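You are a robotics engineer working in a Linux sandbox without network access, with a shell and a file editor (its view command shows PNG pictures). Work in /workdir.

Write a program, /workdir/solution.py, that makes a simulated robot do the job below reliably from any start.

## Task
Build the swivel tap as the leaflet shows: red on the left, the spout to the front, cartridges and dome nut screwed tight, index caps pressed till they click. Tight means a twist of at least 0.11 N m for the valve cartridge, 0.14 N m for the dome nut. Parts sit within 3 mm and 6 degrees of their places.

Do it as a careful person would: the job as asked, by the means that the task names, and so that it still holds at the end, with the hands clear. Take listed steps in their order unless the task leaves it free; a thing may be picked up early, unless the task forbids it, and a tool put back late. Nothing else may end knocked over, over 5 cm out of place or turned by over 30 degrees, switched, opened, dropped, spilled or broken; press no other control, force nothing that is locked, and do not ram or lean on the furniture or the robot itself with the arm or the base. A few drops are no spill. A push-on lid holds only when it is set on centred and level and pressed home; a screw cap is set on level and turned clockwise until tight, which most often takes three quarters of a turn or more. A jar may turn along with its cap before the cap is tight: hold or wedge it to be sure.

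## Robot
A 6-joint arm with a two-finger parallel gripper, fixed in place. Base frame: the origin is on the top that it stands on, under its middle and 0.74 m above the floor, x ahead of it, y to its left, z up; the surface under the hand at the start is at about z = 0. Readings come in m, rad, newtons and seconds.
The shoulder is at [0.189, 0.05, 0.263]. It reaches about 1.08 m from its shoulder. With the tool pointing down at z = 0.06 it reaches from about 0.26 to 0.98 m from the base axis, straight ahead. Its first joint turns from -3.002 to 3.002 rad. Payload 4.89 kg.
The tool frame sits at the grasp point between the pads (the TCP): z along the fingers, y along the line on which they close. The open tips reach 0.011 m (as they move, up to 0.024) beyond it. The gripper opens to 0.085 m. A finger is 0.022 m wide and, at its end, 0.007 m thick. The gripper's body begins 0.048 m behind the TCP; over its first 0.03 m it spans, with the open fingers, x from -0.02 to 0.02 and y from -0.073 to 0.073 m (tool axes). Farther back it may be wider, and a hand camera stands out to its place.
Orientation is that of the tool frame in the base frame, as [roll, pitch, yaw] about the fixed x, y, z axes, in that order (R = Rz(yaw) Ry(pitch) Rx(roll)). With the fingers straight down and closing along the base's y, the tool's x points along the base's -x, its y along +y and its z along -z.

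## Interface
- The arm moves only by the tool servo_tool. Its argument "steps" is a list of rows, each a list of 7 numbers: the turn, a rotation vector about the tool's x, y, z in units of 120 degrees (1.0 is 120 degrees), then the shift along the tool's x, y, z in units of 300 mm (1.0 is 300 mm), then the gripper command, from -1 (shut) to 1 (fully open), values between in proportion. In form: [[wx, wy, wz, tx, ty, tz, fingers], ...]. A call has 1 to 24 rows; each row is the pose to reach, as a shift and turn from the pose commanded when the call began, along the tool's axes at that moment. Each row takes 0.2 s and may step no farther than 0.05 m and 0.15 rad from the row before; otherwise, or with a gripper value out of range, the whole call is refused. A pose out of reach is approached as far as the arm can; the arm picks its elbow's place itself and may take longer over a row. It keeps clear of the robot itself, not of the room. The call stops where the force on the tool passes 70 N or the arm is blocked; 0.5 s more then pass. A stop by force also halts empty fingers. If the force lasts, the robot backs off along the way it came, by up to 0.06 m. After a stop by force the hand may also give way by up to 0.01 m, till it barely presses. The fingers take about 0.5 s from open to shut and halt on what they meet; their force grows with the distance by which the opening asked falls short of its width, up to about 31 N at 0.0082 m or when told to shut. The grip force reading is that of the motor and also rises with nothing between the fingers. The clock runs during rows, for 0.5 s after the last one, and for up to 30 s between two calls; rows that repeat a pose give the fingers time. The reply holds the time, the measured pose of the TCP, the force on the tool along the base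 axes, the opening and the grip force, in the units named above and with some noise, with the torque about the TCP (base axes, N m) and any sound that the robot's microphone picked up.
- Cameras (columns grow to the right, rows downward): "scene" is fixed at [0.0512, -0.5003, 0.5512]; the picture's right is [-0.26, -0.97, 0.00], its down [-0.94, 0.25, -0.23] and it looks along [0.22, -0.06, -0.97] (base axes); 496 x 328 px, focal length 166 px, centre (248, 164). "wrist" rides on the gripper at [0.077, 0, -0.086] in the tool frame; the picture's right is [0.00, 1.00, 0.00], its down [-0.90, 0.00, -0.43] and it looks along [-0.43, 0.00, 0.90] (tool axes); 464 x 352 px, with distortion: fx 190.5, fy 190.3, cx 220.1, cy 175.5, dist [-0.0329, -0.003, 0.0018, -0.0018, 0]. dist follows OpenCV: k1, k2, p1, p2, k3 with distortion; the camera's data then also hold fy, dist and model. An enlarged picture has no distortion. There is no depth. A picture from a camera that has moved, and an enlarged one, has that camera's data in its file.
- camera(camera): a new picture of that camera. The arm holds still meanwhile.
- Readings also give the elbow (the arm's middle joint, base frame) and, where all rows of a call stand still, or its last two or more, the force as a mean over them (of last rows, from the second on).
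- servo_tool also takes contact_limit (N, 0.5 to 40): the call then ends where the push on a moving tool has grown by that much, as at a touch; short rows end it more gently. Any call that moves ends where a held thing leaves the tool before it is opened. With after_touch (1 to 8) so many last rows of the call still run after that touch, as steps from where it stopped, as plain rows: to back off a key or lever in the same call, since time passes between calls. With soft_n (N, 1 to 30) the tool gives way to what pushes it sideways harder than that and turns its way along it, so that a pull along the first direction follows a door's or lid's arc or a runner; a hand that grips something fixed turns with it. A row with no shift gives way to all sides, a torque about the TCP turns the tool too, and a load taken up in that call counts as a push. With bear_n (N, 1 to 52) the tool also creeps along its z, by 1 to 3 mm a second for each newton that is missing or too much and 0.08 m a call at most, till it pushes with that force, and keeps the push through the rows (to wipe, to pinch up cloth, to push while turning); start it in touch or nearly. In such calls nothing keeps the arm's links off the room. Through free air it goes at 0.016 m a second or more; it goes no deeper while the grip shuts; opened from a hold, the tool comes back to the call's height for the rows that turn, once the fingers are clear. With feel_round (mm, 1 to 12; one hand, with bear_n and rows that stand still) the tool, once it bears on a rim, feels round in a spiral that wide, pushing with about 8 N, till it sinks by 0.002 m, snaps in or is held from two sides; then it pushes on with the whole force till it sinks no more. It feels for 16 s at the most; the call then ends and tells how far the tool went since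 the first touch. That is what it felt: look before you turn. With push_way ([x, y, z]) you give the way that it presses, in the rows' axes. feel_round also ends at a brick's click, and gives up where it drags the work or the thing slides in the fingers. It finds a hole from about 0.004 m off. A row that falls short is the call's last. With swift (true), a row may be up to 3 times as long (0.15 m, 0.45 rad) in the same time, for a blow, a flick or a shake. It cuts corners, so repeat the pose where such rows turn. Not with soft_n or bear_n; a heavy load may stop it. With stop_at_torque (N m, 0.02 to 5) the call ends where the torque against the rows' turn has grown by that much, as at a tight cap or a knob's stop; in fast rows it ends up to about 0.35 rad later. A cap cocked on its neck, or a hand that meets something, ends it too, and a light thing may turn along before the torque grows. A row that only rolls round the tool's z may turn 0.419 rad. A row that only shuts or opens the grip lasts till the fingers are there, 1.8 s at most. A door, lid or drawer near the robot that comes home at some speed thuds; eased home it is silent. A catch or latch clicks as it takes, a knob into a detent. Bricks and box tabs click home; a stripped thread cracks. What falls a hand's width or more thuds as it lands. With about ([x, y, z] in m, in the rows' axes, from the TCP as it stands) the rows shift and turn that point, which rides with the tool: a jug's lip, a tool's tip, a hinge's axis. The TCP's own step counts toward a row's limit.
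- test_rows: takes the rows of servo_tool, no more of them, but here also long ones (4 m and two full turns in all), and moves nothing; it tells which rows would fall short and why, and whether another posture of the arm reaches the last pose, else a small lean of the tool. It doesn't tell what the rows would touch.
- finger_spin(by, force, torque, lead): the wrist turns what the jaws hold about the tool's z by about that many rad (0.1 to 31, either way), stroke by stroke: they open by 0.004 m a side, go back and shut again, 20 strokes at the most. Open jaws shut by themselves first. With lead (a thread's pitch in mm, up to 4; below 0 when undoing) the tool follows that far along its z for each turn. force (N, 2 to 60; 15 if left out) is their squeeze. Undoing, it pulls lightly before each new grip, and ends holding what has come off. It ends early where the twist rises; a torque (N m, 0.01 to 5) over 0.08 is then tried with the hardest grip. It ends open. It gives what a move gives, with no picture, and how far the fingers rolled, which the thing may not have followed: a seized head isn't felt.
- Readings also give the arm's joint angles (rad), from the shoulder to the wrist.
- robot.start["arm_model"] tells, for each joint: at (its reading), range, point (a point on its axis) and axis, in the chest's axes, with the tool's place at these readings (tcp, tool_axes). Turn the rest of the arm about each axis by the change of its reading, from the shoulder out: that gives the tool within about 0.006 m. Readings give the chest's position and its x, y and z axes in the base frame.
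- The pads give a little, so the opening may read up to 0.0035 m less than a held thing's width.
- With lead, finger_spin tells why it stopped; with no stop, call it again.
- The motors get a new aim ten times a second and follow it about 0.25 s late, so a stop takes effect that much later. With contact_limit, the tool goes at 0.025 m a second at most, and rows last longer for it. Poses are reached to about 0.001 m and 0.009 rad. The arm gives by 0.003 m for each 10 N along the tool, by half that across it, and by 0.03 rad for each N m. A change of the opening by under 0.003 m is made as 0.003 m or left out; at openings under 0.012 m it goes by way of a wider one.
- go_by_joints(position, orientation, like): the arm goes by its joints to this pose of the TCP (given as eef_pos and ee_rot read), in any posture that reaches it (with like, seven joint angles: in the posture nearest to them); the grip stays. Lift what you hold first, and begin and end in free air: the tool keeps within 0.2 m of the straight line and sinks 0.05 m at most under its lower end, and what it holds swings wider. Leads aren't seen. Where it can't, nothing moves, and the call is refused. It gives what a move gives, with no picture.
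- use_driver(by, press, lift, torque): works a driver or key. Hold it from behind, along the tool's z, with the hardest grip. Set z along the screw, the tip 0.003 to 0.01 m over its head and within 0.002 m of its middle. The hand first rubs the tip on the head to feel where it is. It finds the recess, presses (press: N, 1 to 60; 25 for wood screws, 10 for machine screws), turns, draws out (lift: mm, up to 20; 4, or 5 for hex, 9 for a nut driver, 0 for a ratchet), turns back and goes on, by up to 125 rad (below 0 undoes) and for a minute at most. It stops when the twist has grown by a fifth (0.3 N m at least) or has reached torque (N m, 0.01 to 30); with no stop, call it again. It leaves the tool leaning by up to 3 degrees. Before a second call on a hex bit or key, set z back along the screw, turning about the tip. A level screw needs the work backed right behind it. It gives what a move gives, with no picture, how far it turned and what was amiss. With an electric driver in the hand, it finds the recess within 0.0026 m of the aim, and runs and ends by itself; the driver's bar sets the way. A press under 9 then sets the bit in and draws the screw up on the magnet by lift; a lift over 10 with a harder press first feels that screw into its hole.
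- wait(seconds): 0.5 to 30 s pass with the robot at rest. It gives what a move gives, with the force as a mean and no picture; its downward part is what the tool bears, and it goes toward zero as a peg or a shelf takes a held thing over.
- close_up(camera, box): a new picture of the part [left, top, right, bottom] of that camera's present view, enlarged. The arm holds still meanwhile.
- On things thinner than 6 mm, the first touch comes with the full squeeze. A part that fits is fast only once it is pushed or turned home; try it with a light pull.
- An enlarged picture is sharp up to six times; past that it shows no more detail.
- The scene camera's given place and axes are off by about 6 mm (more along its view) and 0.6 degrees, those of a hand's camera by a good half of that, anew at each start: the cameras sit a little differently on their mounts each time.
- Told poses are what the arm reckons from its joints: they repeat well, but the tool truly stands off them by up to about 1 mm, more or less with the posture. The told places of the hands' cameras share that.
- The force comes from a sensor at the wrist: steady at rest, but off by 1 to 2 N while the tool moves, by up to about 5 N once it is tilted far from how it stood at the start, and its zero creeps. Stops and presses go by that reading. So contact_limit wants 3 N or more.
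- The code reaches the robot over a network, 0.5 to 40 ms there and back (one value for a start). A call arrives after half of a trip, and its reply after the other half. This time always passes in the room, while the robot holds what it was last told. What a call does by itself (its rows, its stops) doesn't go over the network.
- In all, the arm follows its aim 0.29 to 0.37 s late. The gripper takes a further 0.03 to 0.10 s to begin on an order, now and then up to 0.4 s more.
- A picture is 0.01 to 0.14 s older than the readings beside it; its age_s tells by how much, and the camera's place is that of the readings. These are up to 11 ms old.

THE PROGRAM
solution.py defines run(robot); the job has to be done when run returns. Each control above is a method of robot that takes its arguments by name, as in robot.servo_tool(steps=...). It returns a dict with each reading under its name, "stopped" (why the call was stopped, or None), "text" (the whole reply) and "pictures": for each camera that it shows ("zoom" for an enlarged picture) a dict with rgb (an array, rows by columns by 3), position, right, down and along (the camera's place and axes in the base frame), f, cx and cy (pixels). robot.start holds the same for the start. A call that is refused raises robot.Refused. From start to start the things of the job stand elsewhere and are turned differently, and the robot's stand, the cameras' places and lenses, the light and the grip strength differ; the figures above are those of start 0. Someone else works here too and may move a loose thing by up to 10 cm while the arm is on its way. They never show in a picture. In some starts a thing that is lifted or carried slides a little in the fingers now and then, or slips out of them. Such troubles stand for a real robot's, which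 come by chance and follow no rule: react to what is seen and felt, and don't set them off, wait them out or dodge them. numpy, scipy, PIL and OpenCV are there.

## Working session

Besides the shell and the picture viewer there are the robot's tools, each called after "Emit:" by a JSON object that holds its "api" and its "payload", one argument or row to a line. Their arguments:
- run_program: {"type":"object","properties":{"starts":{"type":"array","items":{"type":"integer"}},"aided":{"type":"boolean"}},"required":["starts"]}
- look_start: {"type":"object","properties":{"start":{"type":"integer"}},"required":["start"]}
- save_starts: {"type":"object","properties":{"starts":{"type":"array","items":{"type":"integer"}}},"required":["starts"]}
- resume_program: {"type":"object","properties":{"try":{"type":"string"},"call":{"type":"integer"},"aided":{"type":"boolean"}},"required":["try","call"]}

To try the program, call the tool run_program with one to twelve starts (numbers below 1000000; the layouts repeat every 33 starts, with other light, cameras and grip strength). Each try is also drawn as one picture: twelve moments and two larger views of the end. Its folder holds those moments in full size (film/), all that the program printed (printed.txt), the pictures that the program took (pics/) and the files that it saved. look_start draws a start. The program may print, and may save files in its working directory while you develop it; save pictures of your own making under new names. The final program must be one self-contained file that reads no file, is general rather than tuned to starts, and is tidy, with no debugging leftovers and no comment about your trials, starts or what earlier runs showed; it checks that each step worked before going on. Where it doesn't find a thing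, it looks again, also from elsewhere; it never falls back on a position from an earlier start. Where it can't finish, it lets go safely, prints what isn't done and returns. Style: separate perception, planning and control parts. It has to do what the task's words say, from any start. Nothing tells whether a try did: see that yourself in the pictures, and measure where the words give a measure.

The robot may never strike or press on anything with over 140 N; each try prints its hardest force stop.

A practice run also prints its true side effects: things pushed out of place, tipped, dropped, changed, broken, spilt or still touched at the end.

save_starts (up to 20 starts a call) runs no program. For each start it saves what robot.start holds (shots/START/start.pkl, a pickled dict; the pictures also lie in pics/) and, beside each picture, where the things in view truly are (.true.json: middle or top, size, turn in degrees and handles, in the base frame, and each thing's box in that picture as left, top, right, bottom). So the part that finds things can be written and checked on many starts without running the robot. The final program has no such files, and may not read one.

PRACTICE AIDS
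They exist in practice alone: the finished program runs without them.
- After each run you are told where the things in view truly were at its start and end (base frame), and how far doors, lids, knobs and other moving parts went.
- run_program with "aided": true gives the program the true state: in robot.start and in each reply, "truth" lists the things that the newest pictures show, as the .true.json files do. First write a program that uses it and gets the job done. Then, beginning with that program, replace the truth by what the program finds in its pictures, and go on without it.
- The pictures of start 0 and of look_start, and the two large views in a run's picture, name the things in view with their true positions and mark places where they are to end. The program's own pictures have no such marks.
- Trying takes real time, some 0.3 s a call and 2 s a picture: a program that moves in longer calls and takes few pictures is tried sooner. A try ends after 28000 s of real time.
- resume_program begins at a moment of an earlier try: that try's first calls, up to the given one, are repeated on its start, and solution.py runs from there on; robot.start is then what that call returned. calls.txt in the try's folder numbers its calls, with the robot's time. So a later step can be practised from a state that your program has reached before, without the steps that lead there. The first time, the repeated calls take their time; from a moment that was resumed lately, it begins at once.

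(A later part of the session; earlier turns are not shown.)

```bash
cd /workdir; cat dev/src/50_job.py
```

```text
# ======================================================================================
# The job
# ======================================================================================

class Load(NamedTuple):
    """What is in the hand."""
    part: Part      # as it stood where it was picked up
    grip: Grip


class Job:
    """Looks, plans and moves, step by step, and checks each step before the next."""

    ATTEMPTS = 10
    LOOKOUTS = [(0.48, 0.0), (0.45, -0.17), (0.45, 0.15)]
    CALIBRATION_POSES = [(-2.4, 0, 0.26), (-2.0, -0.05, 0.18), (-0.8, 0.05, 0.18),
                         (0.4, 0, 0.26), (1.0, -0.05, 0.18), (2.4, 0.05, 0.18)]     # spin, x on the body, height
    SURVEYED = (0.62, 0.33)                                                          # half sizes, round the body
    NEAR_SURVEY = [(0, -0.11), (-0.3, -0.11), (-0.3, 0.11), (0, 0.11), (0.3, 0.11), (0.3, -0.11)]
    WIDE_SURVEY = [(0.48, -0.2), (0.16, -0.22), (-0.16, -0.22), (-0.48, -0.2),
                   (-0.48, 0.2), (-0.16, 0.17), (0.16, 0.17), (0.48, 0.2)]

    def __init__(self, robot):
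        self.arm = Arm(robot)
        self.camera = Camera(robot, self.arm)
        self.bench = Bench(None)
        self.planner = Planner(self.arm.kinematics, self.bench)
        self.load = None
        self.to_do = list(STEPS)
        self.surveys = 0
        self.reached_station = False    # whether the part of this step has been on its station

    def run(self):
        try:
            self.find_tap()
            self.calibrate()
            self.survey()
            while self.to_do:
                self.build(*self.to_do[0])
                self.to_do.pop(0)
            self.aim_spout()
        except Trouble as trouble:
            print(f'Stopped: {trouble}.')
        self.withdraw()
        for kind, station in self.to_do:
            print(f'Not done: {kind.name} at the {station} station.')

    def build(self, kind, station):
        """One step of the leaflet. After a trouble it looks anew and goes on from what it sees."""
        seated, self.reached_station = self.bench.seated(kind, station), False
        for attempt in range(self.ATTEMPTS):
            try:
                left = self.recover(seated) if attempt else None
                if left is None:
                    self.make_room(seated)
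                    self.fetch(kind)
                    self.set_on(seated)
                else:
                    self.take_again(left, seated)
                self.fasten(seated)
                self.check_seat(seated)
                if kind is SPOUT:
                    self.aim_spout()
                self.bench.built.append(seated)
                return
            except Trouble as trouble:
                print(f'{kind.name}: {trouble}.')
        raise Trouble(f'the {kind.name} could not be fitted')

    def recover(self, seated):
        """Frees the hand and looks round; gives the part if it was left on its station."""
        doubted = [seated.kind] + ([] if self.load is None else [self.load.part.kind])
        self.let_go()
        left = self.look_on_station(seated) if self.reached_station else None
        if left is None:
            self.survey(doubted)
            if sum(part.kind is seated.kind for part in self.bench.loose) < self.wanted().count(seated.kind):
                left = self.look_on_station(seated)
        self.reached_station = left is not None
        return left

    def wanted(self):
        return [kind for kind, _ in self.to_do]

    # ---- getting about ---------------------------------------------------------------

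    def go(self, options):
        """Travels to the first of the options that the arm can reach, and gives it."""
        points = hand_points(self.arm.asked_opening if self.load is None else self.load.grip.width)[::3]
        if self.load is not None:
            held = Part(self.load.part.kind, self.load.grip.hold.inverse())
            points = np.concatenate([points, held.surface()])
        refused = []
        for option in islice(options, 400):
            if any(gap(option.above.p, pose.p) < 0.05 and np.linalg.norm(turn_between(option.above.R, pose.R)) < 0.15
                   for pose in refused):
                continue
            onward = [] if option.target is None else [option.target]
            if option.sequel is not None:
                onward += [option.sequel.above, option.sequel.target]
            for route in self.planner.routes(self.arm.aim, option.above, points):
                if self.arm.can_reach(*route, *onward):
                    self.arm.travel(*route)
                    return option
            refused.append(option.above)
        raise Trouble('there is no way to get there')

    def go_high(self, place):
        """Travels to somewhere high over a place, before anything is known of the table."""
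        kinematics = self.arm.kinematics
        goals = [kinematics.with_spin(point(place, height), -UP, spin) for height in (0.38, 0.32)
                 for spin in (kinematics.spin(self.arm.aim), 0.0, 1.5, -1.5)]
        goals = [goal for goal in goals if kinematics.slack(goal) > 0]
        for goal in goals:
            if self.arm.can_reach(goal):
                self.arm.travel(goal)
                return
        if not any(self.arm.jump(goal) for goal in goals):
            raise Trouble('the arm finds no way over the table')

    def rise(self, height):
        """Takes the tool straight up to this height, or as near to it as the arm reaches."""
        goal = self.arm.kinematics.raised(self.arm.aim, height)
        if goal is not self.arm.aim:
            self.arm.travel(goal, pace=0.5)

    def withdraw(self):
        """Sets down what is held, and takes the hand away from the work."""
        try:
            self.let_go()
            if self.bench.body is not None:
                self.go(Option(0, self.planner.over_tap(height)) for height in (0.32, 0.26))
        except Trouble as trouble:
            print(f'While withdrawing: {trouble}.')

    # ---- looking ---------------------------------------------------------------------

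    def look_at(self, place, distance, radius):
        self.go(self.planner.viewpoints(self.arm.aim, place, distance))
        return self.camera.close(place, radius)

    def find_tap(self):
        """Finds the body from afar, then from straight above."""
        for lookout in (None, *self.LOOKOUTS):
            if lookout is not None:
                self.go_high(lookout)
            body, match = max((find_body(view) for view in (self.camera.scene(), self.camera.whole())),
                              key=lambda found: found[1])
            if match < 0.3:
                continue
            self.bench.body = body
            self.go_high(body.p)
            view = self.look_at(point(body.p, 0.05), 0.36, 0.15)
            self.bench.body, match = find_body(view)
            if match > 0.5 and dots_shown(view, self.bench.body) > 0.5:
                return
        self.bench.body = None
        raise Trouble('the body of the tap is not to be seen')

    def calibrate(self):
        """Measures the body's place and the camera's mount from views of the bare body."""
        body, views = self.bench.body, []
        for spin, x, z in self.CALIBRATION_POSES:
            pose = self.arm.kinematics.with_spin(body.to_base([x, -0.02, z]), -UP, spin)
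            if self.arm.can_reach(pose):
                self.arm.travel(pose)
                views.append(self.camera.close(body.to_base([0, -0.02, 0.06]), 0.085))
        for search in (12 * MM, 6 * MM, 3 * MM):
            sightings = [sighting for view in views for sighting in sight_marks(view, body, search)]
            if len(sightings) < 8:
                raise Trouble('the marks on the body do not show')
            self.camera.mount, body, error = solve_mount(sightings, body)
        if error > 0.8 * MM:
            raise Trouble('the views of the body do not agree')
        self.bench.body = body

    def survey(self, doubted=()):
        """Finds all loose parts anew, each time from slightly different places.

        If some are missing, it looks on from farther out. The doubted kinds may have fallen over.
        """
        bench, wanted = self.bench, self.wanted()
        offset = 0.04 * heading(2.4 * self.surveys) * (self.surveys > 0)
        self.surveys += 1
        close_views, whole_views = [], []
        for places in (self.NEAR_SURVEY, self.WIDE_SURVEY):
            for xy in places:
                try:
                    close_views.append(self.look_at(bench.body.to_base(point(xy, 0) + offset), 0.42, 0.2))
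                except Trouble:
                    continue
                if bench.ground is None:
                    whole_views.append(self.camera.whole())
            if not close_views:
                continue
            bench.ground = bench.ground or Ground(whole_views, bench.body)
            bench.loose = find_parts(close_views, Grid(bench.body, self.SURVEYED, 1.5 * MM), bench.body, wanted)
            bench.stand = find_stand(bench.loose) or bench.stand
            for kind in dict.fromkeys(wanted):
                sure = [part for part in bench.loose
                        if part.kind is not kind or kind not in doubted or kind not in TOPPLING and part.score > 0.45]
                if sum(part.kind is kind for part in sure) < wanted.count(kind):
                    self.seek_fallen(kind, close_views, sure)
            if len(bench.loose) == len(wanted):
                break

    def seek_fallen(self, kind, views, others):
        """Looks for a part by its outline, among others. If it has fallen, that counts, not what was taken for it."""
        bench, tried = self.bench, []
        for guess in propose_fallen(views, Grid(bench.body, self.SURVEYED, 2.5 * MM), kind, others):
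            if len(tried) == 3 or on_body(bench.body, guess.middle) or any(gap(guess.middle, p) < 0.05 for p in tried):
                continue
            tried.append(guess.middle)
            seen = self.look_from_sides(guess, others)
            if seen is not None:
                if lean(seen.frame) > 0.25 or all(gap(seen.frame.p, part.frame.p) > 0.01 for part in bench.loose):
                    bench.loose = others + [seen]
                return

    def look_from_sides(self, part, others):
        """A part that may lie in any way, as it shows from above and from both sides; None if it doesn't."""
        views, radius = [], part.reach + 0.025
        with suppress(Trouble):
            views.append(self.look_at(part.middle, 0.26, radius))
        above = self.arm.aim
        for side in (-1, 1) if views else ():
            with suppress(Trouble):
                self.go(self.planner.side_steps(above, side))
                views.append(self.camera.close(part.middle, radius))
        return locate_fallen(views, part, others + self.bench.built) if views else None

    def view_of(self, part, margin, in_hand=False):
        middle = part.frame.to_base(np.mean([height for _, height in part.kind.rims]) * UP)
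        view = self.camera.close(middle, part.kind.radius + margin + 0.014, in_hand)
        view.covers = [] if in_hand else self.bench.on_axis(part.frame.p)
        return view

    def look_closely(self, part, search, shifts):
        """What shows of a part near where it should be."""
        return locate(self.view_of(part, search), part, search, shifts)

    def look_on_station(self, seated):
        """The part that has been left on its station, if it shows there; a cap may lie anywhere on its handle."""
        self.go(self.planner.viewpoints(self.arm.aim, seated.top, 0.2))
        search = HANDLE.radius if seated.kind in CAP.values() else 6 * MM
        view = self.view_of(seated, search)
        left = locate(view, seated, search, np.array([0, 5, 10, 20, 30, 45]) * MM)
        return left if left.score > seated.kind.shows and shows_colour(view, left) else None

    def look_in_hand(self):
        """Measures how the held part sits in the fingers; tells whether it shows there."""
        self.check_load()
        seen = locate_held(self.view_of(self.held(), 6 * MM, in_hand=True), self.held())
        if seen.score > 0.7:
            self.load = Load(self.load.part, self.load.grip._replace(hold=seen.frame.inverse().carry(self.arm.pose)))
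        return seen.score > 0.7

    # ---- taking and setting down -----------------------------------------------------

    def make_room(self, seated):
        """Moves away the parts that would be hard to get at once this one is on the tap."""
        for part in self.planner.hemmed_in(self.arm.aim, seated):
            self.pick(part)
            self.set_down()

    def fetch(self, kind):
        """Takes a part of this kind in a grip that it can be fitted with."""
        def best_cost(part):
            return min((option.cost for option in self.planner.grips(self.arm.aim, part)), default=np.inf)

        for _ in range(8):
            parts = [part for part in self.bench.loose if part.kind is kind]
            if not parts:
                raise Trouble('it is nowhere to be seen')
            part = min(parts, key=best_cost)
            self.pick(self.planner.crowding(self.arm.aim, part) or part)
            if self.load.part is part and self.load.grip.use == 'fit':
                return
            self.set_down()
        raise Trouble('no good grip on it was found')

    def approach(self, part):
        """Brings the open hand over a part, which is looked at closely; gives the grip to take."""
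        in_doubt, least = part.lies or not self.planner.grips(self.arm.aim, part), 0.57
        for _ in range(4):
            if in_doubt:
                seen = self.look_from_sides(part, [other for other in self.bench.loose if other is not part])
                if seen is None:
                    break
                part.frame, least = seen.frame, 0.5
            grip = self.go(self.planner.grips(self.arm.aim, part)).grip
            self.arm.set_opening(grip.opening)
            if part.lies:
                return grip
            view, shifts = self.view_of(part, 8 * MM), np.array(part.kind.rests) - part.frame.p[2]
            seen = locate(view, part, 8 * MM, [0.0, *shifts[(abs(shifts) > MM) & (abs(shifts) < 0.02)]])
            in_doubt = seen.score < least or part.kind not in TOPPLING and locate_on_end(view, part).on_head
            if not in_doubt:
                moved, part.frame = np.linalg.norm(seen.frame.p - part.frame.p), seen.frame
                if moved < 4 * MM:
                    return grip
        raise Trouble(f'the {part.kind.name} is not where it was')

    def grasp(self, part):
        """Closes the fingers on a part; gives the height that the hand came from."""
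        grip = self.approach(part)
        pose = part.frame.carry(grip.hold)
        above = pose.at_height(self.arm.aim.p[2])
        self.arm.travel(above)
        self.arm.settle_at(above.p)
        if self.arm.probe(pose.p - above.p + 0.01 * UP, 6, 8 * MM):
            raise Trouble(f'the hand met something on its way down to the {part.kind.name}')
        self.arm.settle_at(pose.p + 0.01 * UP)
        if self.arm.probe(-0.01 * UP, 6, 3 * MM) and self.arm.pose.p[2] > pose.p[2] + 3 * MM:
            raise Trouble(f'the hand met something beside the {part.kind.name}')
        self.arm.set_opening(0)
        if abs(self.arm.opening - grip.width) > 4.5 * MM:
            raise Trouble(f'the fingers did not close on the {part.kind.name} as they should')
        self.load = Load(part, grip)
        return above.p[2]

    def pick(self, part):
        height = self.grasp(part)
        self.bench.loose.remove(part)
        if not part.lies and lean(part.frame) > np.radians(10):    # cocked on a peg or in a hole, it would jam
            self.straighten(part.frame.p)
        if self.arm.probe(0.04 * UP, 15, 8 * MM):
            raise Trouble(f'the {part.kind.name} does not come free')
        self.rise(height)
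        self.check_load()

    def check_load(self):
        if self.arm.opening < self.load.grip.width - 6 * MM:
            raise Trouble(f'the {self.load.part.kind.name} has slipped in the fingers')

    def held(self):
        """The held part where the grip has it."""
        return Part(self.load.part.kind, self.arm.pose.carry(self.load.grip.hold.inverse()))

    def straighten(self, foot):
        """Turns the held part upright, with its foot at this place."""
        axes = self.held().frame.R
        self.arm.travel(Pose(foot, turn(np.cross(axes[:, 2], UP)) @ axes).carry(self.load.grip.hold), pace=0.3)

    def set_down(self):
        """Stands the held part on a free spot of the table."""
        part, grip = self.load
        option = self.go(self.planner.set_downs(self.arm.aim, part, grip))
        if not self.arm.probe(option.target.p - option.above.p + 0.02 * UP, 5, 8 * MM):
            self.arm.probe(-0.048 * UP, 4, 2 * MM)
        self.arm.set_opening(grip.opening)
        self.bench.loose.append(Part(part.kind, option.target.carry(grip.hold.inverse())).settled())
        self.load = None
        self.rise(option.above.p[2])

    def lift_off(self):
        """Draws the held part up till it is higher than the tap; tells whether it came free."""
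        start = self.arm.aim
        goal = self.arm.kinematics.raised(start, start.p[2] + self.planner.OVER_TAP - self.held().frame.p[2])
        return goal is start or not self.arm.probe(goal.p - start.p, 20, 8 * MM)

    def let_go(self):
        """Leaves the hand empty and clear of what it was working on."""
        if self.load is not None and self.arm.opening > 4 * MM:
            part, grip = self.load
            if self.arm.opening < grip.width - 6 * MM:    # it hangs by a thinner place, higher up
                slide = part.kind.height - part.kind.tips - 0.01
                self.load = Load(part, grip._replace(hold=grip.hold.shifted(slide * UP)))
            if self.lift_off():
                self.set_down()
        self.load = None
        self.arm.set_opening(self.arm.opening + 8 * MM)
        self.rise(min(self.arm.aim.p[2] + 0.1, 0.2))

    # ---- fitting ---------------------------------------------------------------------

    def line_up(self, seated):
        """Brings the held part, as the camera shows it, upright over its station."""
        for _ in range(3):
            if not self.look_in_hand():
                raise Trouble('it does not show in the hand')
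            frame = self.held().frame
            miss = point(seated.frame.p - frame.p, 0)
            if lean(frame) > np.radians(15):
                raise Trouble('it has tipped in the fingers')
            if lean(frame) > np.radians(1.8):
                self.straighten(frame.p + miss)
            elif np.linalg.norm(miss) > 1.5 * MM:
                self.arm.settle_at(self.arm.pose.p + miss)
            else:
                return

    def set_on(self, seated):
        """Sets the held part on its station, as far down as it goes without fastening."""
        kind = seated.kind

        def above(height):
            return self.held().frame.p[2] - height

        self.go(self.planner.fittings(self.arm.aim, seated, self.load.grip))
        self.line_up(seated)
        self.reached_station, self.arm.clicks = True, 0
        self.arm.probe(-above(kind.entry + 4 * MM) * UP, 6, 6 * MM)
        self.arm.settle_at(self.arm.pose.p + point(seated.frame.p - self.held().frame.p, 0), 0.3 * MM)
        for limit, feel, slack in ((6, False, 1.2 * MM), (14, False, 1.5 * MM), (12, True, 2.5 * MM)):
            if feel:
                self.arm.bear(10, feel_round=4)
            self.arm.probe(-max(above(kind.set_on) + 2 * MM, MM) * UP, limit, 3 * MM)
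            if above(kind.set_on) < slack or self.look_in_hand() and above(kind.set_on) < slack:
                return
        raise Trouble('it does not go on')

    def take_again(self, left, seated):
        """Grips a part that was left on its station, and sets it on anew if it isn't well on."""
        self.grasp(left)
        well_on = (gap(left.frame.p, seated.frame.p) < 2 * MM and lean(left.frame) < np.radians(3)
                   and left.frame.p[2] < seated.kind.set_on + 2 * MM)
        if not well_on and self.lift_off():
            self.set_on(seated)

    def fasten(self, seated):
        """Screws the part tight or presses it home where it needs that, and takes the hand off."""
        kind, grip = seated.kind, self.load.grip
        self.load = None
        if kind in THREADS:
            slide = grip.hold.p[2] - hold_at(grip.width, kind.tips, 0.0, 0.0).p[2]
            if slide > 3 * MM:
                self.arm.set_opening(grip.width + 10 * MM)
                self.arm.probe(-slide * UP, 6, 3 * MM)
            if not any(self.arm.screw(*THREADS[kind]) for _ in range(5)):
                raise Trouble('it does not get tight')
        self.arm.set_opening(grip.width + 10 * MM)
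        self.rise(max(self.arm.aim.p[2] + 0.03, 0.17))
        if kind in CAP.values():
            self.press_home(seated)

    def press_home(self, seated):
        """Presses a cap with the shut fingers, harder and harder, until it has clicked."""
        self.arm.set_opening(0)
        contact = seated.top + tip_reach(0) * UP
        self.arm.travel(Pose(contact + 8 * MM * UP, self.arm.aim.R))
        for limit in (20, 38):
            self.arm.probe((contact[2] - 0.02 - self.arm.pose.p[2]) * UP, limit, 2 * MM)
            if self.arm.clicks:
                break
        else:
            self.arm.bear(50)
        self.rise(contact[2] + 0.035)
        self.arm.set_opening(0.04)
        if not self.arm.clicks:
            raise Trouble('it did not click')

    def check_seat(self, seated):
        """Looks whether a part sits in its place; in doubt, also from straight above.

        The first look is aslant, so a part that sits too high shows as shifted.
        """
        seen = self.look_closely(seated, 5 * MM, ())
        if seen.score > seated.kind.shows and gap(seen.frame.p, seated.frame.p) < 1.5 * MM:
            return
        self.go(self.planner.viewpoints(self.arm.aim, seated.top, 0.2))
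        seen = self.look_closely(seated, 5 * MM, (0.0, 5 * MM, 10 * MM))
        if (seen.score < seated.kind.shows or np.linalg.norm(seen.frame.p - seated.frame.p) > 2.5 * MM
                or lean(seen.frame) > np.radians(5)):
            raise Trouble('it does not sit in its place')

    def aim_spout(self):
        """Looks where the spout points, and swings it to the front if it is off."""
        seated = self.bench.seated(SPOUT, 'middle')
        for allowed in np.radians([1.3, 1.8, 2.3, 2.8]):
            view = self.look_at(seated.frame.to_base(TUBE[4]), 0.28, 0.11)
            seen = find_tube([view], seated, bearing(seated.frame.R[:, 0]) + np.radians(np.arange(-45, 46, 3)))
            error = turn_between(seated.frame.R, seen.frame.R)[2]
            if abs(error) < allowed:
                return
            self.swing_spout(seen, -error - np.sign(error) * np.radians(1))    # the fingers have play
        raise Trouble('the spout does not point to the front')

    def swing_spout(self, spout, angle):
        """Turns the spout on its post, with its tube loosely between the fingers."""
        option = self.go(self.planner.straddles(self.arm.aim, spout))
        self.arm.set_opening(option.grip.opening)
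        if self.arm.probe(option.target.p - option.above.p, 6, 6 * MM):
            raise Trouble('the hand met something beside the spout')
        self.arm.set_opening(option.grip.width)
        self.arm.travel(*(Pose(spout.frame.p, turn(share * angle * UP) @ spout.frame.R).carry(option.grip.hold)
                          for share in (1 / 3, 2 / 3, 1)), pace=0.2)
        self.arm.set_opening(option.grip.opening)
        self.rise(option.above.p[2])


def run(robot):
    Job(robot).run()
```

```bash
cd /workdir; cat dev/src/40_control.py
```

```text
# ======================================================================================
# Control
# ======================================================================================

class Trouble(Exception):
    """A step did not go as planned."""


class Arm:
    """Moves the tool by poses in the base frame, and keeps track of the pose last commanded."""

    ROW_SHIFT, ROW_TURN, MAX_ROWS = 0.045, 0.115, 24

    def __init__(self, robot):
        self.robot = robot
        self.kinematics = Kinematics(robot.start)
        self.clicks = 0
        self._read(robot.start)
        self.aim = self.pose
        self.asked_opening = min(self.opening, FULL_OPENING)

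    def _read(self, reply):
        self.clicks += any(line.startswith('heard') and ('snap' in line or 'click' in line)
                           for line in reply.get('text', '').splitlines())
        self.pose = Pose(np.array(reply['eef_pos']), Rotation.from_euler('xyz', reply['ee_rot']).as_matrix())
        self.opening = reply['opening']
        return reply.get('stopped')

    def _rows(self, poses):
        """The poses as rows; a turn goes on past half a circle the way it began."""
        rows, before = [], np.zeros(3)
        for pose in poses:
            rotation = turn_between(self.aim.R, pose.R)
            other_way = rotation * (1 - 2 * np.pi / max(np.linalg.norm(rotation), 1e-9))
            if rotation.any() and np.linalg.norm(other_way - before) < np.linalg.norm(rotation - before):
                rotation = other_way
            before = rotation
            rows.append([*rotation / np.radians(120), *self.aim.to_local(pose.p) / 0.3,
                         2 * self.asked_opening / FULL_OPENING - 1])
        return rows

    def _servo(self, poses, **options):
        """Goes through the poses, one row each; gives the reason of a stop, if there is one."""
        for first in range(0, len(poses), self.MAX_ROWS):
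            batch = poses[first:first + self.MAX_ROWS]
            stopped = self._read(self.robot.servo_tool(steps=self._rows(batch), **options))
            if stopped:
                return stopped
            self.aim = batch[-1]
        return None

    def _paced(self, path, pace):
        """Rows along a path that start and end gently."""
        steps = [max(np.linalg.norm(b.p - a.p) / self.ROW_SHIFT,
                     np.linalg.norm(turn_between(a.R, b.R)) / self.ROW_TURN) for a, b in zip(path, path[1:])]
        progress = np.concatenate([[0], np.cumsum(steps)]) / pace
        count = int(np.ceil(progress[-1] + 2 * min(1.0, progress[-1])))
        speeds = np.minimum(1.0, (np.minimum(np.arange(count), np.arange(count)[::-1]) + 1) / 3)
        rows = []
        for reached in np.cumsum(speeds) / max(speeds.sum(), 1e-9) * progress[-1]:
            position = np.interp(reached, progress, np.arange(len(path)))
            k = min(int(position), len(path) - 2)
            rows.append(between(path[k], path[k + 1], position - k))
        return rows

    def travel(self, *goals, pace=1.0):
        """Moves through free air, from goal to goal."""
        rows, start = [], self.aim
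        for goal in goals:
            rows += self._paced(self.kinematics.path(start, goal), pace)
            start = goal
        stopped = self._servo(rows + [start])
        if stopped or np.linalg.norm(self.pose.p - start.p) > 0.01:
            self.aim = self.pose
            raise Trouble(f'a free move ended early: {stopped}')
        self.aim = between(self.aim, self.pose, 0.6)

    def can_reach(self, *goals):
        """Whether the robot itself finds the way through these goals free."""
        poses, start = [], self.aim
        for goal in goals:
            poses += self.kinematics.path(start, goal, self.MAX_ROWS // len(goals) + 1)[1:]
            start = goal
        if min(map(self.kinematics.slack, poses)) < min(self.kinematics.slack(self.aim), 0) - 0.03:
            return False
        try:
            verdict = self.robot.test_rows(steps=self._rows(poses))
        except self.robot.Refused:
            return True
        return 'row' not in str(verdict.get('would fall short', ''))

    def settle_at(self, p, tolerance=0.35 * MM):
        """Nudges the tool until it reads this position; the joints move in small steps."""
        for _ in range(4):
            miss = p - self.pose.p
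            if gap(p, self.pose.p) < tolerance and abs(miss[2]) < 1.0 * MM:
                return
            stopped = self._servo([self.aim.shifted(0.8 * miss)] * 2)
            if stopped:
                self.aim = self.pose
                raise Trouble(f'a small move ended early: {stopped}')

    def probe(self, shift, limit, step):
        """Moves straight on until the push has grown by `limit`; tells whether it has."""
        start, count = self.aim, int(np.ceil(np.linalg.norm(shift) / step))
        poses = [start.shifted(shift * (k + 1) / count) for k in range(count)]
        stopped = self._servo(poses, contact_limit=limit)
        if stopped:
            way = unit(shift)
            self.aim = start.shifted(way * ((self.pose.p - start.p) @ way))
            if 'changed by as much as was asked' not in stopped:
                self.aim = self.pose
                raise Trouble(f'a guarded move ended early: {stopped}')
        return bool(stopped)

    def bear(self, force, **options):
        """Pushes along the tool with this force for a moment."""
        self._servo([self.aim] * 3, bear_n=force, **options)
        self.aim = self.pose

    def screw(self, pitch, twist):
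        """Turns what is between the jaws clockwise for a while; tells whether it has got tight."""
        stopped = self._read(self.robot.finger_spin(by=14.0, force=20, torque=twist, lead=pitch))
        self.aim, self.asked_opening = self.pose, self.opening
        if self.opening < 0.01:
            raise Trouble('it got lost while it was turned')
        return 'rose to the torque' in (stopped or '')

    def jump(self, goal):
        """Goes by the joints, where no straight way is free; tells whether it found a way."""
        try:
            self._read(self.robot.go_by_joints(position=goal.p.tolist(), like=list(self.robot.start['joint angles']),
                                               orientation=Rotation.from_matrix(goal.R).as_euler('xyz').tolist()))
        except self.robot.Refused:
            return False
        self.aim = self.pose
        return True

    def set_opening(self, opening):
        self.asked_opening = float(np.clip(opening, 0.0, FULL_OPENING))
        self._servo([self.aim])


def between(a, b, share):
    return Pose(a.p + share * (b.p - a.p), a.R @ turn(share * turn_between(a.R, b.R)))


class Camera:
    """Takes pictures, most of them with the wrist camera."""

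    def __init__(self, robot, arm):
        self.robot, self.arm = robot, arm
        self.lens = robot.start['pictures']['wrist']
        self.mount = CAMERA_MOUNT

    def scene(self):
        return View(self.robot.camera(camera='scene')['pictures']['scene'])

    def whole(self):
        return View(self.robot.camera(camera='wrist')['pictures']['wrist'], self.mount, hand_blocks(self.arm.opening))

    def close(self, place, radius, in_hand=False):
        """A view of the ball with this radius round a place, as far as the camera can see it."""
        tool = self.arm.pose
        local = Pose(tool.to_base(self.mount.p), tool.R @ self.mount.R).to_local(place)
        size = np.array(self.lens['rgb'].shape[1::-1])
        middle = local[:2] / local[2] * self.lens['f'] + (self.lens['cx'], self.lens['cy'])
        half = size * np.clip(self.lens['f'] * radius * np.linalg.norm(local) / local[2] ** 2 / size[1], 1 / 12, 0.5)
        middle = np.clip(middle, half, size - half)
        box = [int(round(value)) for value in (*(middle - half), *(middle + half))]
        picture = self.robot.close_up(camera='wrist', box=box)['pictures']['zoom']
        return View(picture, self.mount, None if in_hand else hand_blocks(self.arm.opening))
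```

```bash
cd /workdir; cat dev/src/00_head.py dev/src/10_kit.py; cat dev/exp_spin.py; cat dev/trace.py
```

```text
"""Build the swivel tap from its loose parts, in the order of the leaflet.

The file has five sections: the kit's measures, perception, planning, control and the job.
Lengths are in m and angles in rad, in the robot's base frame unless something else is said.
"""
from contextlib import suppress
from dataclasses import dataclass
from functools import lru_cache
from itertools import chain, islice, product
from typing import NamedTuple

import cv2
import numpy as np
from scipy import ndimage
from scipy.optimize import least_squares, minimize
from scipy.spatial.transform import Rotation

MM = 1e-3
UP = np.array([0.0, 0.0, 1.0])


class Pose(NamedTuple):
    """A frame: its origin, and its axes as the columns of a matrix."""
    p: np.ndarray
    R: np.ndarray

    def to_base(self, points):
        return np.asarray(points, float) @ self.R.T + self.p

    def to_local(self, points):
        return (np.asarray(points, float) - self.p) @ self.R

    def carry(self, local):
        """The pose in the base frame of a pose given in this frame."""
        return Pose(self.to_base(local.p), self.R @ local.R)

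    def inverse(self):
        return Pose(-self.p @ self.R, self.R.T)

    def shifted(self, shift):
        return Pose(self.p + shift, self.R)

    def at_height(self, z):
        return Pose(point(self.p, z), self.R)


def point(xy, z):
    return np.array([xy[0], xy[1], z], float)


def heading(angle):
    """Level unit vectors at these angles."""
    angle = np.asarray(angle, float)
    return np.stack([np.cos(angle), np.sin(angle), np.zeros_like(angle)], -1)


def bearing(vector):
    return np.arctan2(vector[1], vector[0])


def turn(rotation_vector):
    return Rotation.from_rotvec(rotation_vector).as_matrix()


def level_frame(xy, angle=0.0):
    return Pose(point(xy, 0.0), turn(angle * UP))


def turn_between(R0, R1):
    """The rotation vector from R0 to R1, in the axes of R0."""
    return Rotation.from_matrix(R0.T @ R1).as_rotvec()


def wrap(angle, period=2 * np.pi):
    return (angle + period / 2) % period - period / 2


def unit(vectors):
    return vectors / np.linalg.norm(vectors, axis=-1, keepdims=True)


def lean(frame):
    """The angle between a frame's z axis and the vertical."""
    return np.arccos(np.clip(frame.R[2, 2], -1, 1))


def gap(a, b):
    """Level distance between two points."""
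    return np.hypot(a[0] - b[0], a[1] - b[1])


def circle(count):
    return heading(np.arange(count) * 2 * np.pi / count)


# ======================================================================================
# The kit and the hand
# ======================================================================================

@dataclass(frozen=True, eq=False)
class Kind:
    """A sort of part. Each is round about its z axis; its heights count from its foot."""
    name: str
    steps: tuple         # (radius, height) up to which it is that thick, from the foot on
    rims: tuple          # (radius, height) of each sharp circle that shows from above
    held_rims: tuple     # the same as it shows aslant, between the fingers
    foot_rims: tuple     # radii of the sharp circles that tell that it stands on its head
    bands: tuple         # (look, inner radius, outer radius, height) of what shows from above
    rests: tuple         # heights of the foot over the table at which it may stand waiting
    shows: float         # share of its rims that shows on the tap, more than the tap has without it
    width: float         # across the place where it is gripped
    tips: float          # height of the fingertips in the grip
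    entry: float         # height of the foot over the table where it first meets the tap
    set_on: float        # the same when it is set on, before it is screwed, pressed or let go
    seat: float          # the same when it is home

    @property
    def radius(self):
        return max(radius for radius, _ in self.steps)

    @property
    def height(self):
        return self.steps[-1][1]


def _kind(name, steps, rims, bands, shows, held_rims=None, foot_rims=(), rests=(0,), **measures):
    """A Kind from measures in mm."""
    def metres(values):
        return tuple(value * MM for value in values)

    return Kind(name, *(tuple(map(metres, circles)) for circles in (steps, rims, held_rims or rims)),
                metres(foot_rims), tuple((look, *metres(sizes)) for look, *sizes in bands), metres(rests), shows,
                **{key: value * MM for key, value in measures.items()})


COLOURS = ('red', 'blue')
CARTRIDGE = {
    colour: _kind(f'{colour} cartridge', steps=[(9, 12), (13.5, 29), (9, 37), (4, 70)],
                  rims=[(9, 37), (4, 69.5)], held_rims=[(9, 36.5), (3, 70)],
                  bands=[(colour, 4.5, 8, 37), ('golden', 0, 2.5, 70), ('plain', 15, 19, 37)],
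                  shows=0.8, width=22, tips=15, entry=74, set_on=68, seat=62, rests=(6, 0))
    for colour in COLOURS}
BASE_RING = _kind('base ring', steps=[(24, 10)], rims=[(22.45, 10), (15.6, 10)], foot_rims=(24, 16.85),
                  bands=[('grey', 16.5, 21.5, 10), ('not grey', 0, 12, 10)],
                  shows=0.72, width=47, tips=1.5, entry=132, set_on=61, seat=58)
BEARING_RING = _kind('bearing ring', steps=[(19, 9)],
                     rims=[(19, 9), (10.45, 9)], held_rims=[(18, 9), (10.45, 8), (19, 1)],
                     bands=[('pale', 12, 17.5, 9), ('not grey', 0, 7, 9)],
                     shows=0.53, width=38, tips=1.5, entry=116, set_on=58, seat=58)
SHROUD = _kind('shroud', steps=[(21, 30)], rims=[(19, 30), (9.65, 30)], foot_rims=(21.2, 16.85),
               bands=[('grey', 11, 18, 30), ('not grey', 0, 7, 30)],
               shows=0.75, width=42, tips=12, entry=132, set_on=68, seat=68)
SPOUT = _kind('spout', steps=[(18, 37)], rims=[(17, 37), (10.35, 37), (18, 36)],
              bands=[('grey', 11.5, 16.5, 37), ('not grey', 0, 7, 37)],
              shows=0.62, width=36, tips=29, entry=116, set_on=67, seat=67, rests=(18, 0))
HANDLE = _kind('handle', steps=[(23, 24)], rims=[(20, 24), (4.45, 24)], foot_rims=(19, 6),
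               bands=[('pale', 6, 19, 24), ('not pale', 26, 30, 24), ('not pale', 0, 2.5, 24)],
               shows=0.63, width=45, tips=4, entry=132, set_on=99, seat=99)
NUT = _kind('dome nut', steps=[(17, 20.5)], rims=[(14, 20.5)], foot_rims=(17, 7.8),
            bands=[('grey', 0, 12, 20.5), ('not grey', 17, 21, 20.5)],
            shows=0.65, width=33, tips=4, entry=116, set_on=115, seat=104.5)
CAP = {
    colour: _kind(f'{colour} cap', steps=[(9.5, 13)],
                  rims=[(8, 13), (9.4, 10), (9.3, 0)], held_rims=[(8, 13), (9.1, 0)], foot_rims=(9.5, 4.3),
                  bands=[(colour, 0, 7, 13), ('plain', 13, 17, 13)],
                  shows=0.45, width=19, tips=2, entry=132, set_on=125, seat=123)
    for colour in COLOURS}

# The middle line of the spout's tube, in the spout's frame, where it points along x.
TUBE = np.array([(x, 0, z) for x, z in [(24, 18), (36, 18.5), (48, 24), (60, 29.5), (72, 35), (84, 41), (96, 46.5),
                                        (108, 52), (121, 51), (130, 41), (132, 27)]]) * MM
TUBE_RADIUS = 9.5 * MM
NOSE_DIP, TUBE_SAG = np.radians(8.5), np.radians(4)    # on the table: standing, and lying on its side
STEM_SAG = np.radians(9)                               # of a cartridge that lies on the table
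HEXAGON_WIDTH = 25 * MM                                # between what its flats and its corners measure
UPSIDE_DOWN = np.diag([1.0, -1.0, -1.0])
TOPPLING = (*CARTRIDGE.values(), SPOUT)                # apt to fall over; all other kinds are squat cylinders

# The stand, in its own frame: x from the blue cartridge to the red one.
STAND_HALF, STAND_TOP = (110 * MM, 50 * MM), 18 * MM
STAND_PLACES = {'blue': -75 * MM, 'red': -20 * MM, 'peg': 60 * MM}
PEG_RADIUS, PEG_TOP = 9 * MM, 53 * MM

# The body, in its own frame: x to the right as seen from the front, y to the back.
STATION = {'red': -76 * MM, 'middle': 0.0, 'blue': 76 * MM}
DOT_FRONT, DOT_RADIUS = 43.2 * MM, 8 * MM
BOARD_TOP, DECK_TOP, BAR_TOP, SOCKET_TOP, STUD_TOP = 20 * MM, 36 * MM, 58 * MM, 74 * MM, 116 * MM
BOARD_HALF, DECK_HALF, BAR_HALF = (143 * MM, 61 * MM), (131 * MM, 58 * MM), (101 * MM, 26 * MM)
SOCKET_RIMS = (14.3 * MM, 10.5 * MM)
STUD_RIM = 5 * MM
FITTINGS = {'red': (15 * MM, SOCKET_TOP), 'middle': (10 * MM, STUD_TOP), 'blue': (15 * MM, SOCKET_TOP)}

# The leaflet's steps: what goes on which station.
STEPS = [(CARTRIDGE['red'], 'red'), (CARTRIDGE['blue'], 'blue'),
         (BASE_RING, 'red'), (BASE_RING, 'blue'), (BEARING_RING, 'middle'),
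         (SHROUD, 'red'), (SHROUD, 'blue'), (SPOUT, 'middle'),
         (HANDLE, 'red'), (HANDLE, 'blue'), (NUT, 'middle'),
         (CAP['red'], 'red'), (CAP['blue'], 'blue')]

# Pitch in mm and twist in N m of what is screwed; the twist leaves a margin over what is asked.
THREADS = {CARTRIDGE['red']: (2.0, 0.2), CARTRIDGE['blue']: (2.0, 0.2), NUT: (1.75, 0.22)}

# The hand, in the tool frame.
FULL_OPENING = 85 * MM
CAMERA_MOUNT = Pose(np.array([0.0768, 0.0, -0.0862]),
                    Rotation.from_euler('xyz', [-0.4446, 0.0, np.pi / 2]).as_matrix())


def tip_reach(opening):
    """How far the fingertips stand out beyond the TCP; they swing forward as they close."""
    return np.interp(opening / MM, [8, 19, 28, 38, 48, 58, 70, 85],
                     [24.3, 24.1, 23.6, 22.9, 21.3, 19.5, 16.0, 10.8]) * MM


@lru_cache
def solids(kind):
    """The convex pieces that make up a part, each as two rings of points in its frame.

    They are slimmer than the part by what its rounded edges take from its outline.
    """
    ring, bottoms, rounding = circle(16), [0.0] + [height for _, height in kind.steps], 0.7 * MM
    pieces = [ring * (radius - rounding) + np.multiply.outer([[bottom], [top]], UP)
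              for (radius, top), bottom in zip(kind.steps, bottoms)]
    if kind is SPOUT:
        side = np.array([0.0, 1.0, 0.0])
        rings = [place + (TUBE_RADIUS - rounding) * ring @ [side, np.cross(way, side), way]
                 for place, way in zip(TUBE, unit(np.gradient(TUBE, axis=0)))]
        pieces += zip(rings, rings[1:])
    return np.reshape(pieces, (len(pieces), -1, 3))


def on_its_side(kind):
    """The axes with which a part may lie on the table; x is about level."""
    if kind is SPOUT:
        return [turn([0, TUBE_SAG, 0]) @ turn([side * np.pi / 2, 0, 0]) for side in (1, -1)]
    return [turn([np.pi / 2 + STEM_SAG * (kind in CARTRIDGE.values()), 0, 0])]


@dataclass(eq=False)
class Part:
    """A part where it was seen or put: the frame of its foot, with z along its axis."""
    kind: Kind
    frame: Pose
    score: float = 1.0

    @property
    def top(self):
        """The middle of its first rim."""
        return self.frame.to_base(self.kind.rims[0][1] * UP)

    @property
    def lies(self):
        return lean(self.frame) > 0.5

    @property
    def on_head(self):
        return self.frame.R[2, 2] < -0.7

    @property
    def middle(self):
        return self.frame.to_base(solids(self.kind).mean((0, 1)))

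    @property
    def reach(self):
        """How far it reaches from its middle."""
        return np.linalg.norm(self.surface() - self.middle, axis=1).max()

    def turned_over(self):
        """The part that fills the same place the other way round."""
        return Part(self.kind, self.frame.carry(Pose(self.kind.height * UP, UPSIDE_DOWN)), self.score)

    def levelled(self):
        """The same part; if it is round and lies on its side, with its x axis level."""
        foot, axes = self.frame
        if self.kind is SPOUT or not self.lies or axes[2, 2] < -0.999:
            return self
        level = unit(np.cross(UP, axes[:, 2]))
        return Part(self.kind, Pose(foot, np.stack([level, np.cross(axes[:, 2], level), axes[:, 2]], 1)), self.score)

    def settled(self):
        """The part once it is let go on the table, where one that leans a little drops onto its foot."""
        return self.levelled() if self.lies or self.kind is SPOUT else Part(self.kind, level_frame(self.frame.p))

    def surface(self):
        """Points spread over its outside."""
        points = [circle(16) * radius + z * UP for radius, height in self.kind.steps
                  for z in np.linspace(0, height, 4)]
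        if self.kind is SPOUT:
            points += [TUBE + TUBE_RADIUS * way for way in (*np.eye(3), *-np.eye(3))]
        return self.frame.to_base(np.concatenate(points))

    def posts(self):
        """Upright cylinders from the table up that enclose it, as (place, radius, top)."""
        if lean(self.frame) < 0.2:
            posts = [(self.frame.p, radius, self.frame.p[2] + height) for radius, height in self.kind.steps]
        else:
            balls = [(self.frame.to_base(z * UP), radius) for radius, height in self.kind.steps
                     for z in np.linspace(0.2, 0.8, 3) * height]
            posts = [(place, radius, place[2] + radius) for place, radius in balls]
        if self.kind is SPOUT:
            posts += [(place, TUBE_RADIUS, place[2] + TUBE_RADIUS) for place in self.frame.to_base(TUBE)]
        return posts




def run(robot):
    robot=Rec(robot); _R[:]=[robot]; arm=Arm(robot); cam=Camera.__new__(Camera); cam.robot=robot; cam.arm=arm; cam.mount=CAMERA_MOUNT
    cam.lens=dict(rgb=np.zeros((352,464,3)),f=190.5,cx=220.1,cy=175.5); arm.asked_opening=0
    def snap(tag):
        cam.close(arm.pose.p+0.0*UP,0.045,True); T=[(u['centre'],u['yaw'],u['tilt']) for u in robot.truth if 'cartr' in u['name'] and gap(u['centre'],arm.pose.p)<0.1]
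        print(tag,_f(arm.pose.p),round(np.degrees(lean(Pose(0,-arm.pose.R))),2),round(np.degrees(arm.kinematics.spin(arm.pose))),_f(arm.opening),T)
    r=robot.wait(seconds=12); arm._read(r); print(r['force']); snap('waited')
    r=robot.finger_spin(by=2.618,force=20,torque=0.2,lead=2.0); arm._read(r); print(r['t'],r['stopped']); snap('spin')


import pickle as _pk, time as _tm, traceback as _tb
_LOG=open('log.txt','w')
def _log(*a): print(*a,file=_LOG,flush=True)
def _f(x,k=1e3): return np.round(np.asarray(x,float)*k,1).tolist()
class Rec:
    def __init__(s,r): s._r=r; s.pics=[]; s.start=r.start; s.Refused=r.Refused; s.truth=r.start.get('truth',[]); s.n=0; s.w=r.start['opening']; s.t=0; s.tag=[]
    def __getattr__(s,n):
        f=getattr(s._r,n)
        def g(**k):
            rep=f(**k); s.n+=1
            if 'truth' in rep and rep.get('pictures'): s.truth=rep['truth']
            if n=='test_rows':
                if 'row' in str(rep.get('would fall short','')): _log('      #%d refused'%s.n,str(rep['would fall short'])[:110])
            elif 'eef_pos' in rep:
                s.w=rep['opening']; s.t=rep['t']
                heard=[l for l in rep['text'].splitlines() if l.startswith(('heard','fingers rolled','the tool went'))]
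                o={a:b for a,b in k.items() if a!='steps'}
                _log('      #%d %.0fs'%(s.n,rep['t']),n[:6],len(k.get('steps',[])),o or '',_f(rep['eef_pos']),'F',rep['force'],'w',_f(rep['opening']),rep['grip_force'],*heard,(rep['stopped'] or '')[:130].replace('the force on the tool changed by as much as was asked; the commanded pose now lies on the row\'s line, as far along as the tool got','touch')[:130])
            if n in('camera','close_up'):
                for c,p in rep.get('pictures',{}).items(): s.pics.append({**p,'rgb':cv2.imencode('.png',p['rgb'])[1],'tag':'/'.join(s.tag),'w':s.w,'n':s.n,'truth':rep.get('truth')})
            return rep
        return g
def _d(a):
    if isinstance(a,Part): return f'<{a.kind.name} {_f(a.frame.p)} lean {np.degrees(lean(a.frame)):.1f} yaw {np.degrees(bearing(a.frame.R[:,0])):.1f} s {a.score:.2f}>'
    if isinstance(a,Kind): return a.name
    if isinstance(a,Grip): return f'<grip {a.use} {_f(a.opening)} tilt {np.degrees(np.arccos(np.clip(-a.hold.R[2,2],-1,1))):.0f}>'
    if isinstance(a,Option): return f'<opt {a.cost:.2f} {_f(a.above.p)} {_d(a.grip)}>'
    if isinstance(a,str): return a
    return ''
def _wrap(name):
    f=getattr(Job,name)
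    def g(self,*a,**k):
        r=self.arm.robot; r.tag.append(name); t=_tm.process_time()
        if name not in('go','look_closely','look_in_hand'): _log('  '*len(r.tag)+name,*map(_d,a))
        try: out=f(self,*a,**k)
        except Trouble as e: _log('  '*len(r.tag)+'!! '+name,e); raise
        finally: r.tag.pop()
        if name in('go','look_closely'): _log('  '*len(r.tag)+'  '+name,'#%d'%r.n,*map(_d,a),'->',_d(out),'%.1fs'%(_tm.process_time()-t))
        if name=='look_closely' and r.truth:
            c=a[0].frame.to_base([0.0615,0,0.0305] if a[0].kind is SPOUT else [0,0,a[0].kind.height/2]); u=min(r.truth,key=lambda u:np.linalg.norm(u['centre']-c)); _log('          truth',u['name'],u['centre'],u['yaw'],u['tilt'])
        if name=='survey':
            for p in self.bench.loose: _log('       ',_d(p))
        if name=='calibrate': _log('     mount',_f(self.camera.mount.p-CAMERA_MOUNT.p),'body',_f(self.bench.body.p),np.degrees(bearing(self.bench.body.R[:,0])))
        return out
    setattr(Job,name,g)
for _n in 'look_on_station seek_fallen look_from_sides go_high take_again aim_spout swing_spout grasp look_in_hand build go withdraw find_tap calibrate survey look_closely make_room fetch pick set_down let_go recover line_up set_on fasten press_home check_seat'.split():
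    if hasattr(Job,_n): _wrap(_n)
_locate=locate_held
def locate_held(view,part):
    o=_locate(view,part); d=(o.frame.p-part.frame.p)@view.tool.R
    _log('          held #%d'%_R[0].n,_d(part),'->',_d(o),'moved',_f(d),'SLID' if np.linalg.norm(d)>2*MM or o.score<0.85 else '')
    return o
_aim=find_tube
def find_tube(views,hub,*a):
    o=_aim(views,hub,*a)
    if a: _log('          spout',_d(o),[(u['yaw'],u['tilt']) for u in _R[0].truth if 'spout' in u['name']])
    return o
_ly=locate_fallen
def locate_fallen(views,g,*a):
    o=_ly(views,g,*a); _log('          fallen',len(views),'guess',_d(g),'->',_d(o),'centre',o and _f(o.frame.to_base([0.0615,0,0.0305] if o.kind is SPOUT else [0,0,o.kind.height/2])),[(u['centre'],u['yaw'],u['tilt']) for u in _R[0].truth if np.linalg.norm(np.array(u['centre'])-(o or g).middle)<0.04]); return o
_lo=locate
def locate(view,part,*a):
    o=_lo(view,part,*a); t=_R[0].tag
    if t and t[-1]=='grasp':
        c=part.frame.to_base([0.0615,0,0.0305] if part.kind is SPOUT else [0,0,part.kind.height/2]); u=min(_R[0].truth or [dict(name='',centre=[0,0,0],yaw=0,tilt=0)],key=lambda u:np.linalg.norm(u['centre']-c))
        _log('          close #%d'%_R[0].n,_d(part),'->',_d(o),'truth',u['centre'],u['yaw'],u['tilt'])
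    return o
_R=[]
def run(robot):
    robot=Rec(robot); _R[:]=[robot]; job=Job(robot)
    try: job.run()
    except Exception: _log(_tb.format_exc()); print(_tb.format_exc()[-600:])
    finally:
        b=job.bench.body
        _pk.dump(dict(pics=robot.pics,body=None if b is None else tuple(b),mount=tuple(job.camera.mount)),open('d.pkl','wb'))
        print('calls',robot.n,'t',robot.t,'cpu',round(_tm.process_time()))
```

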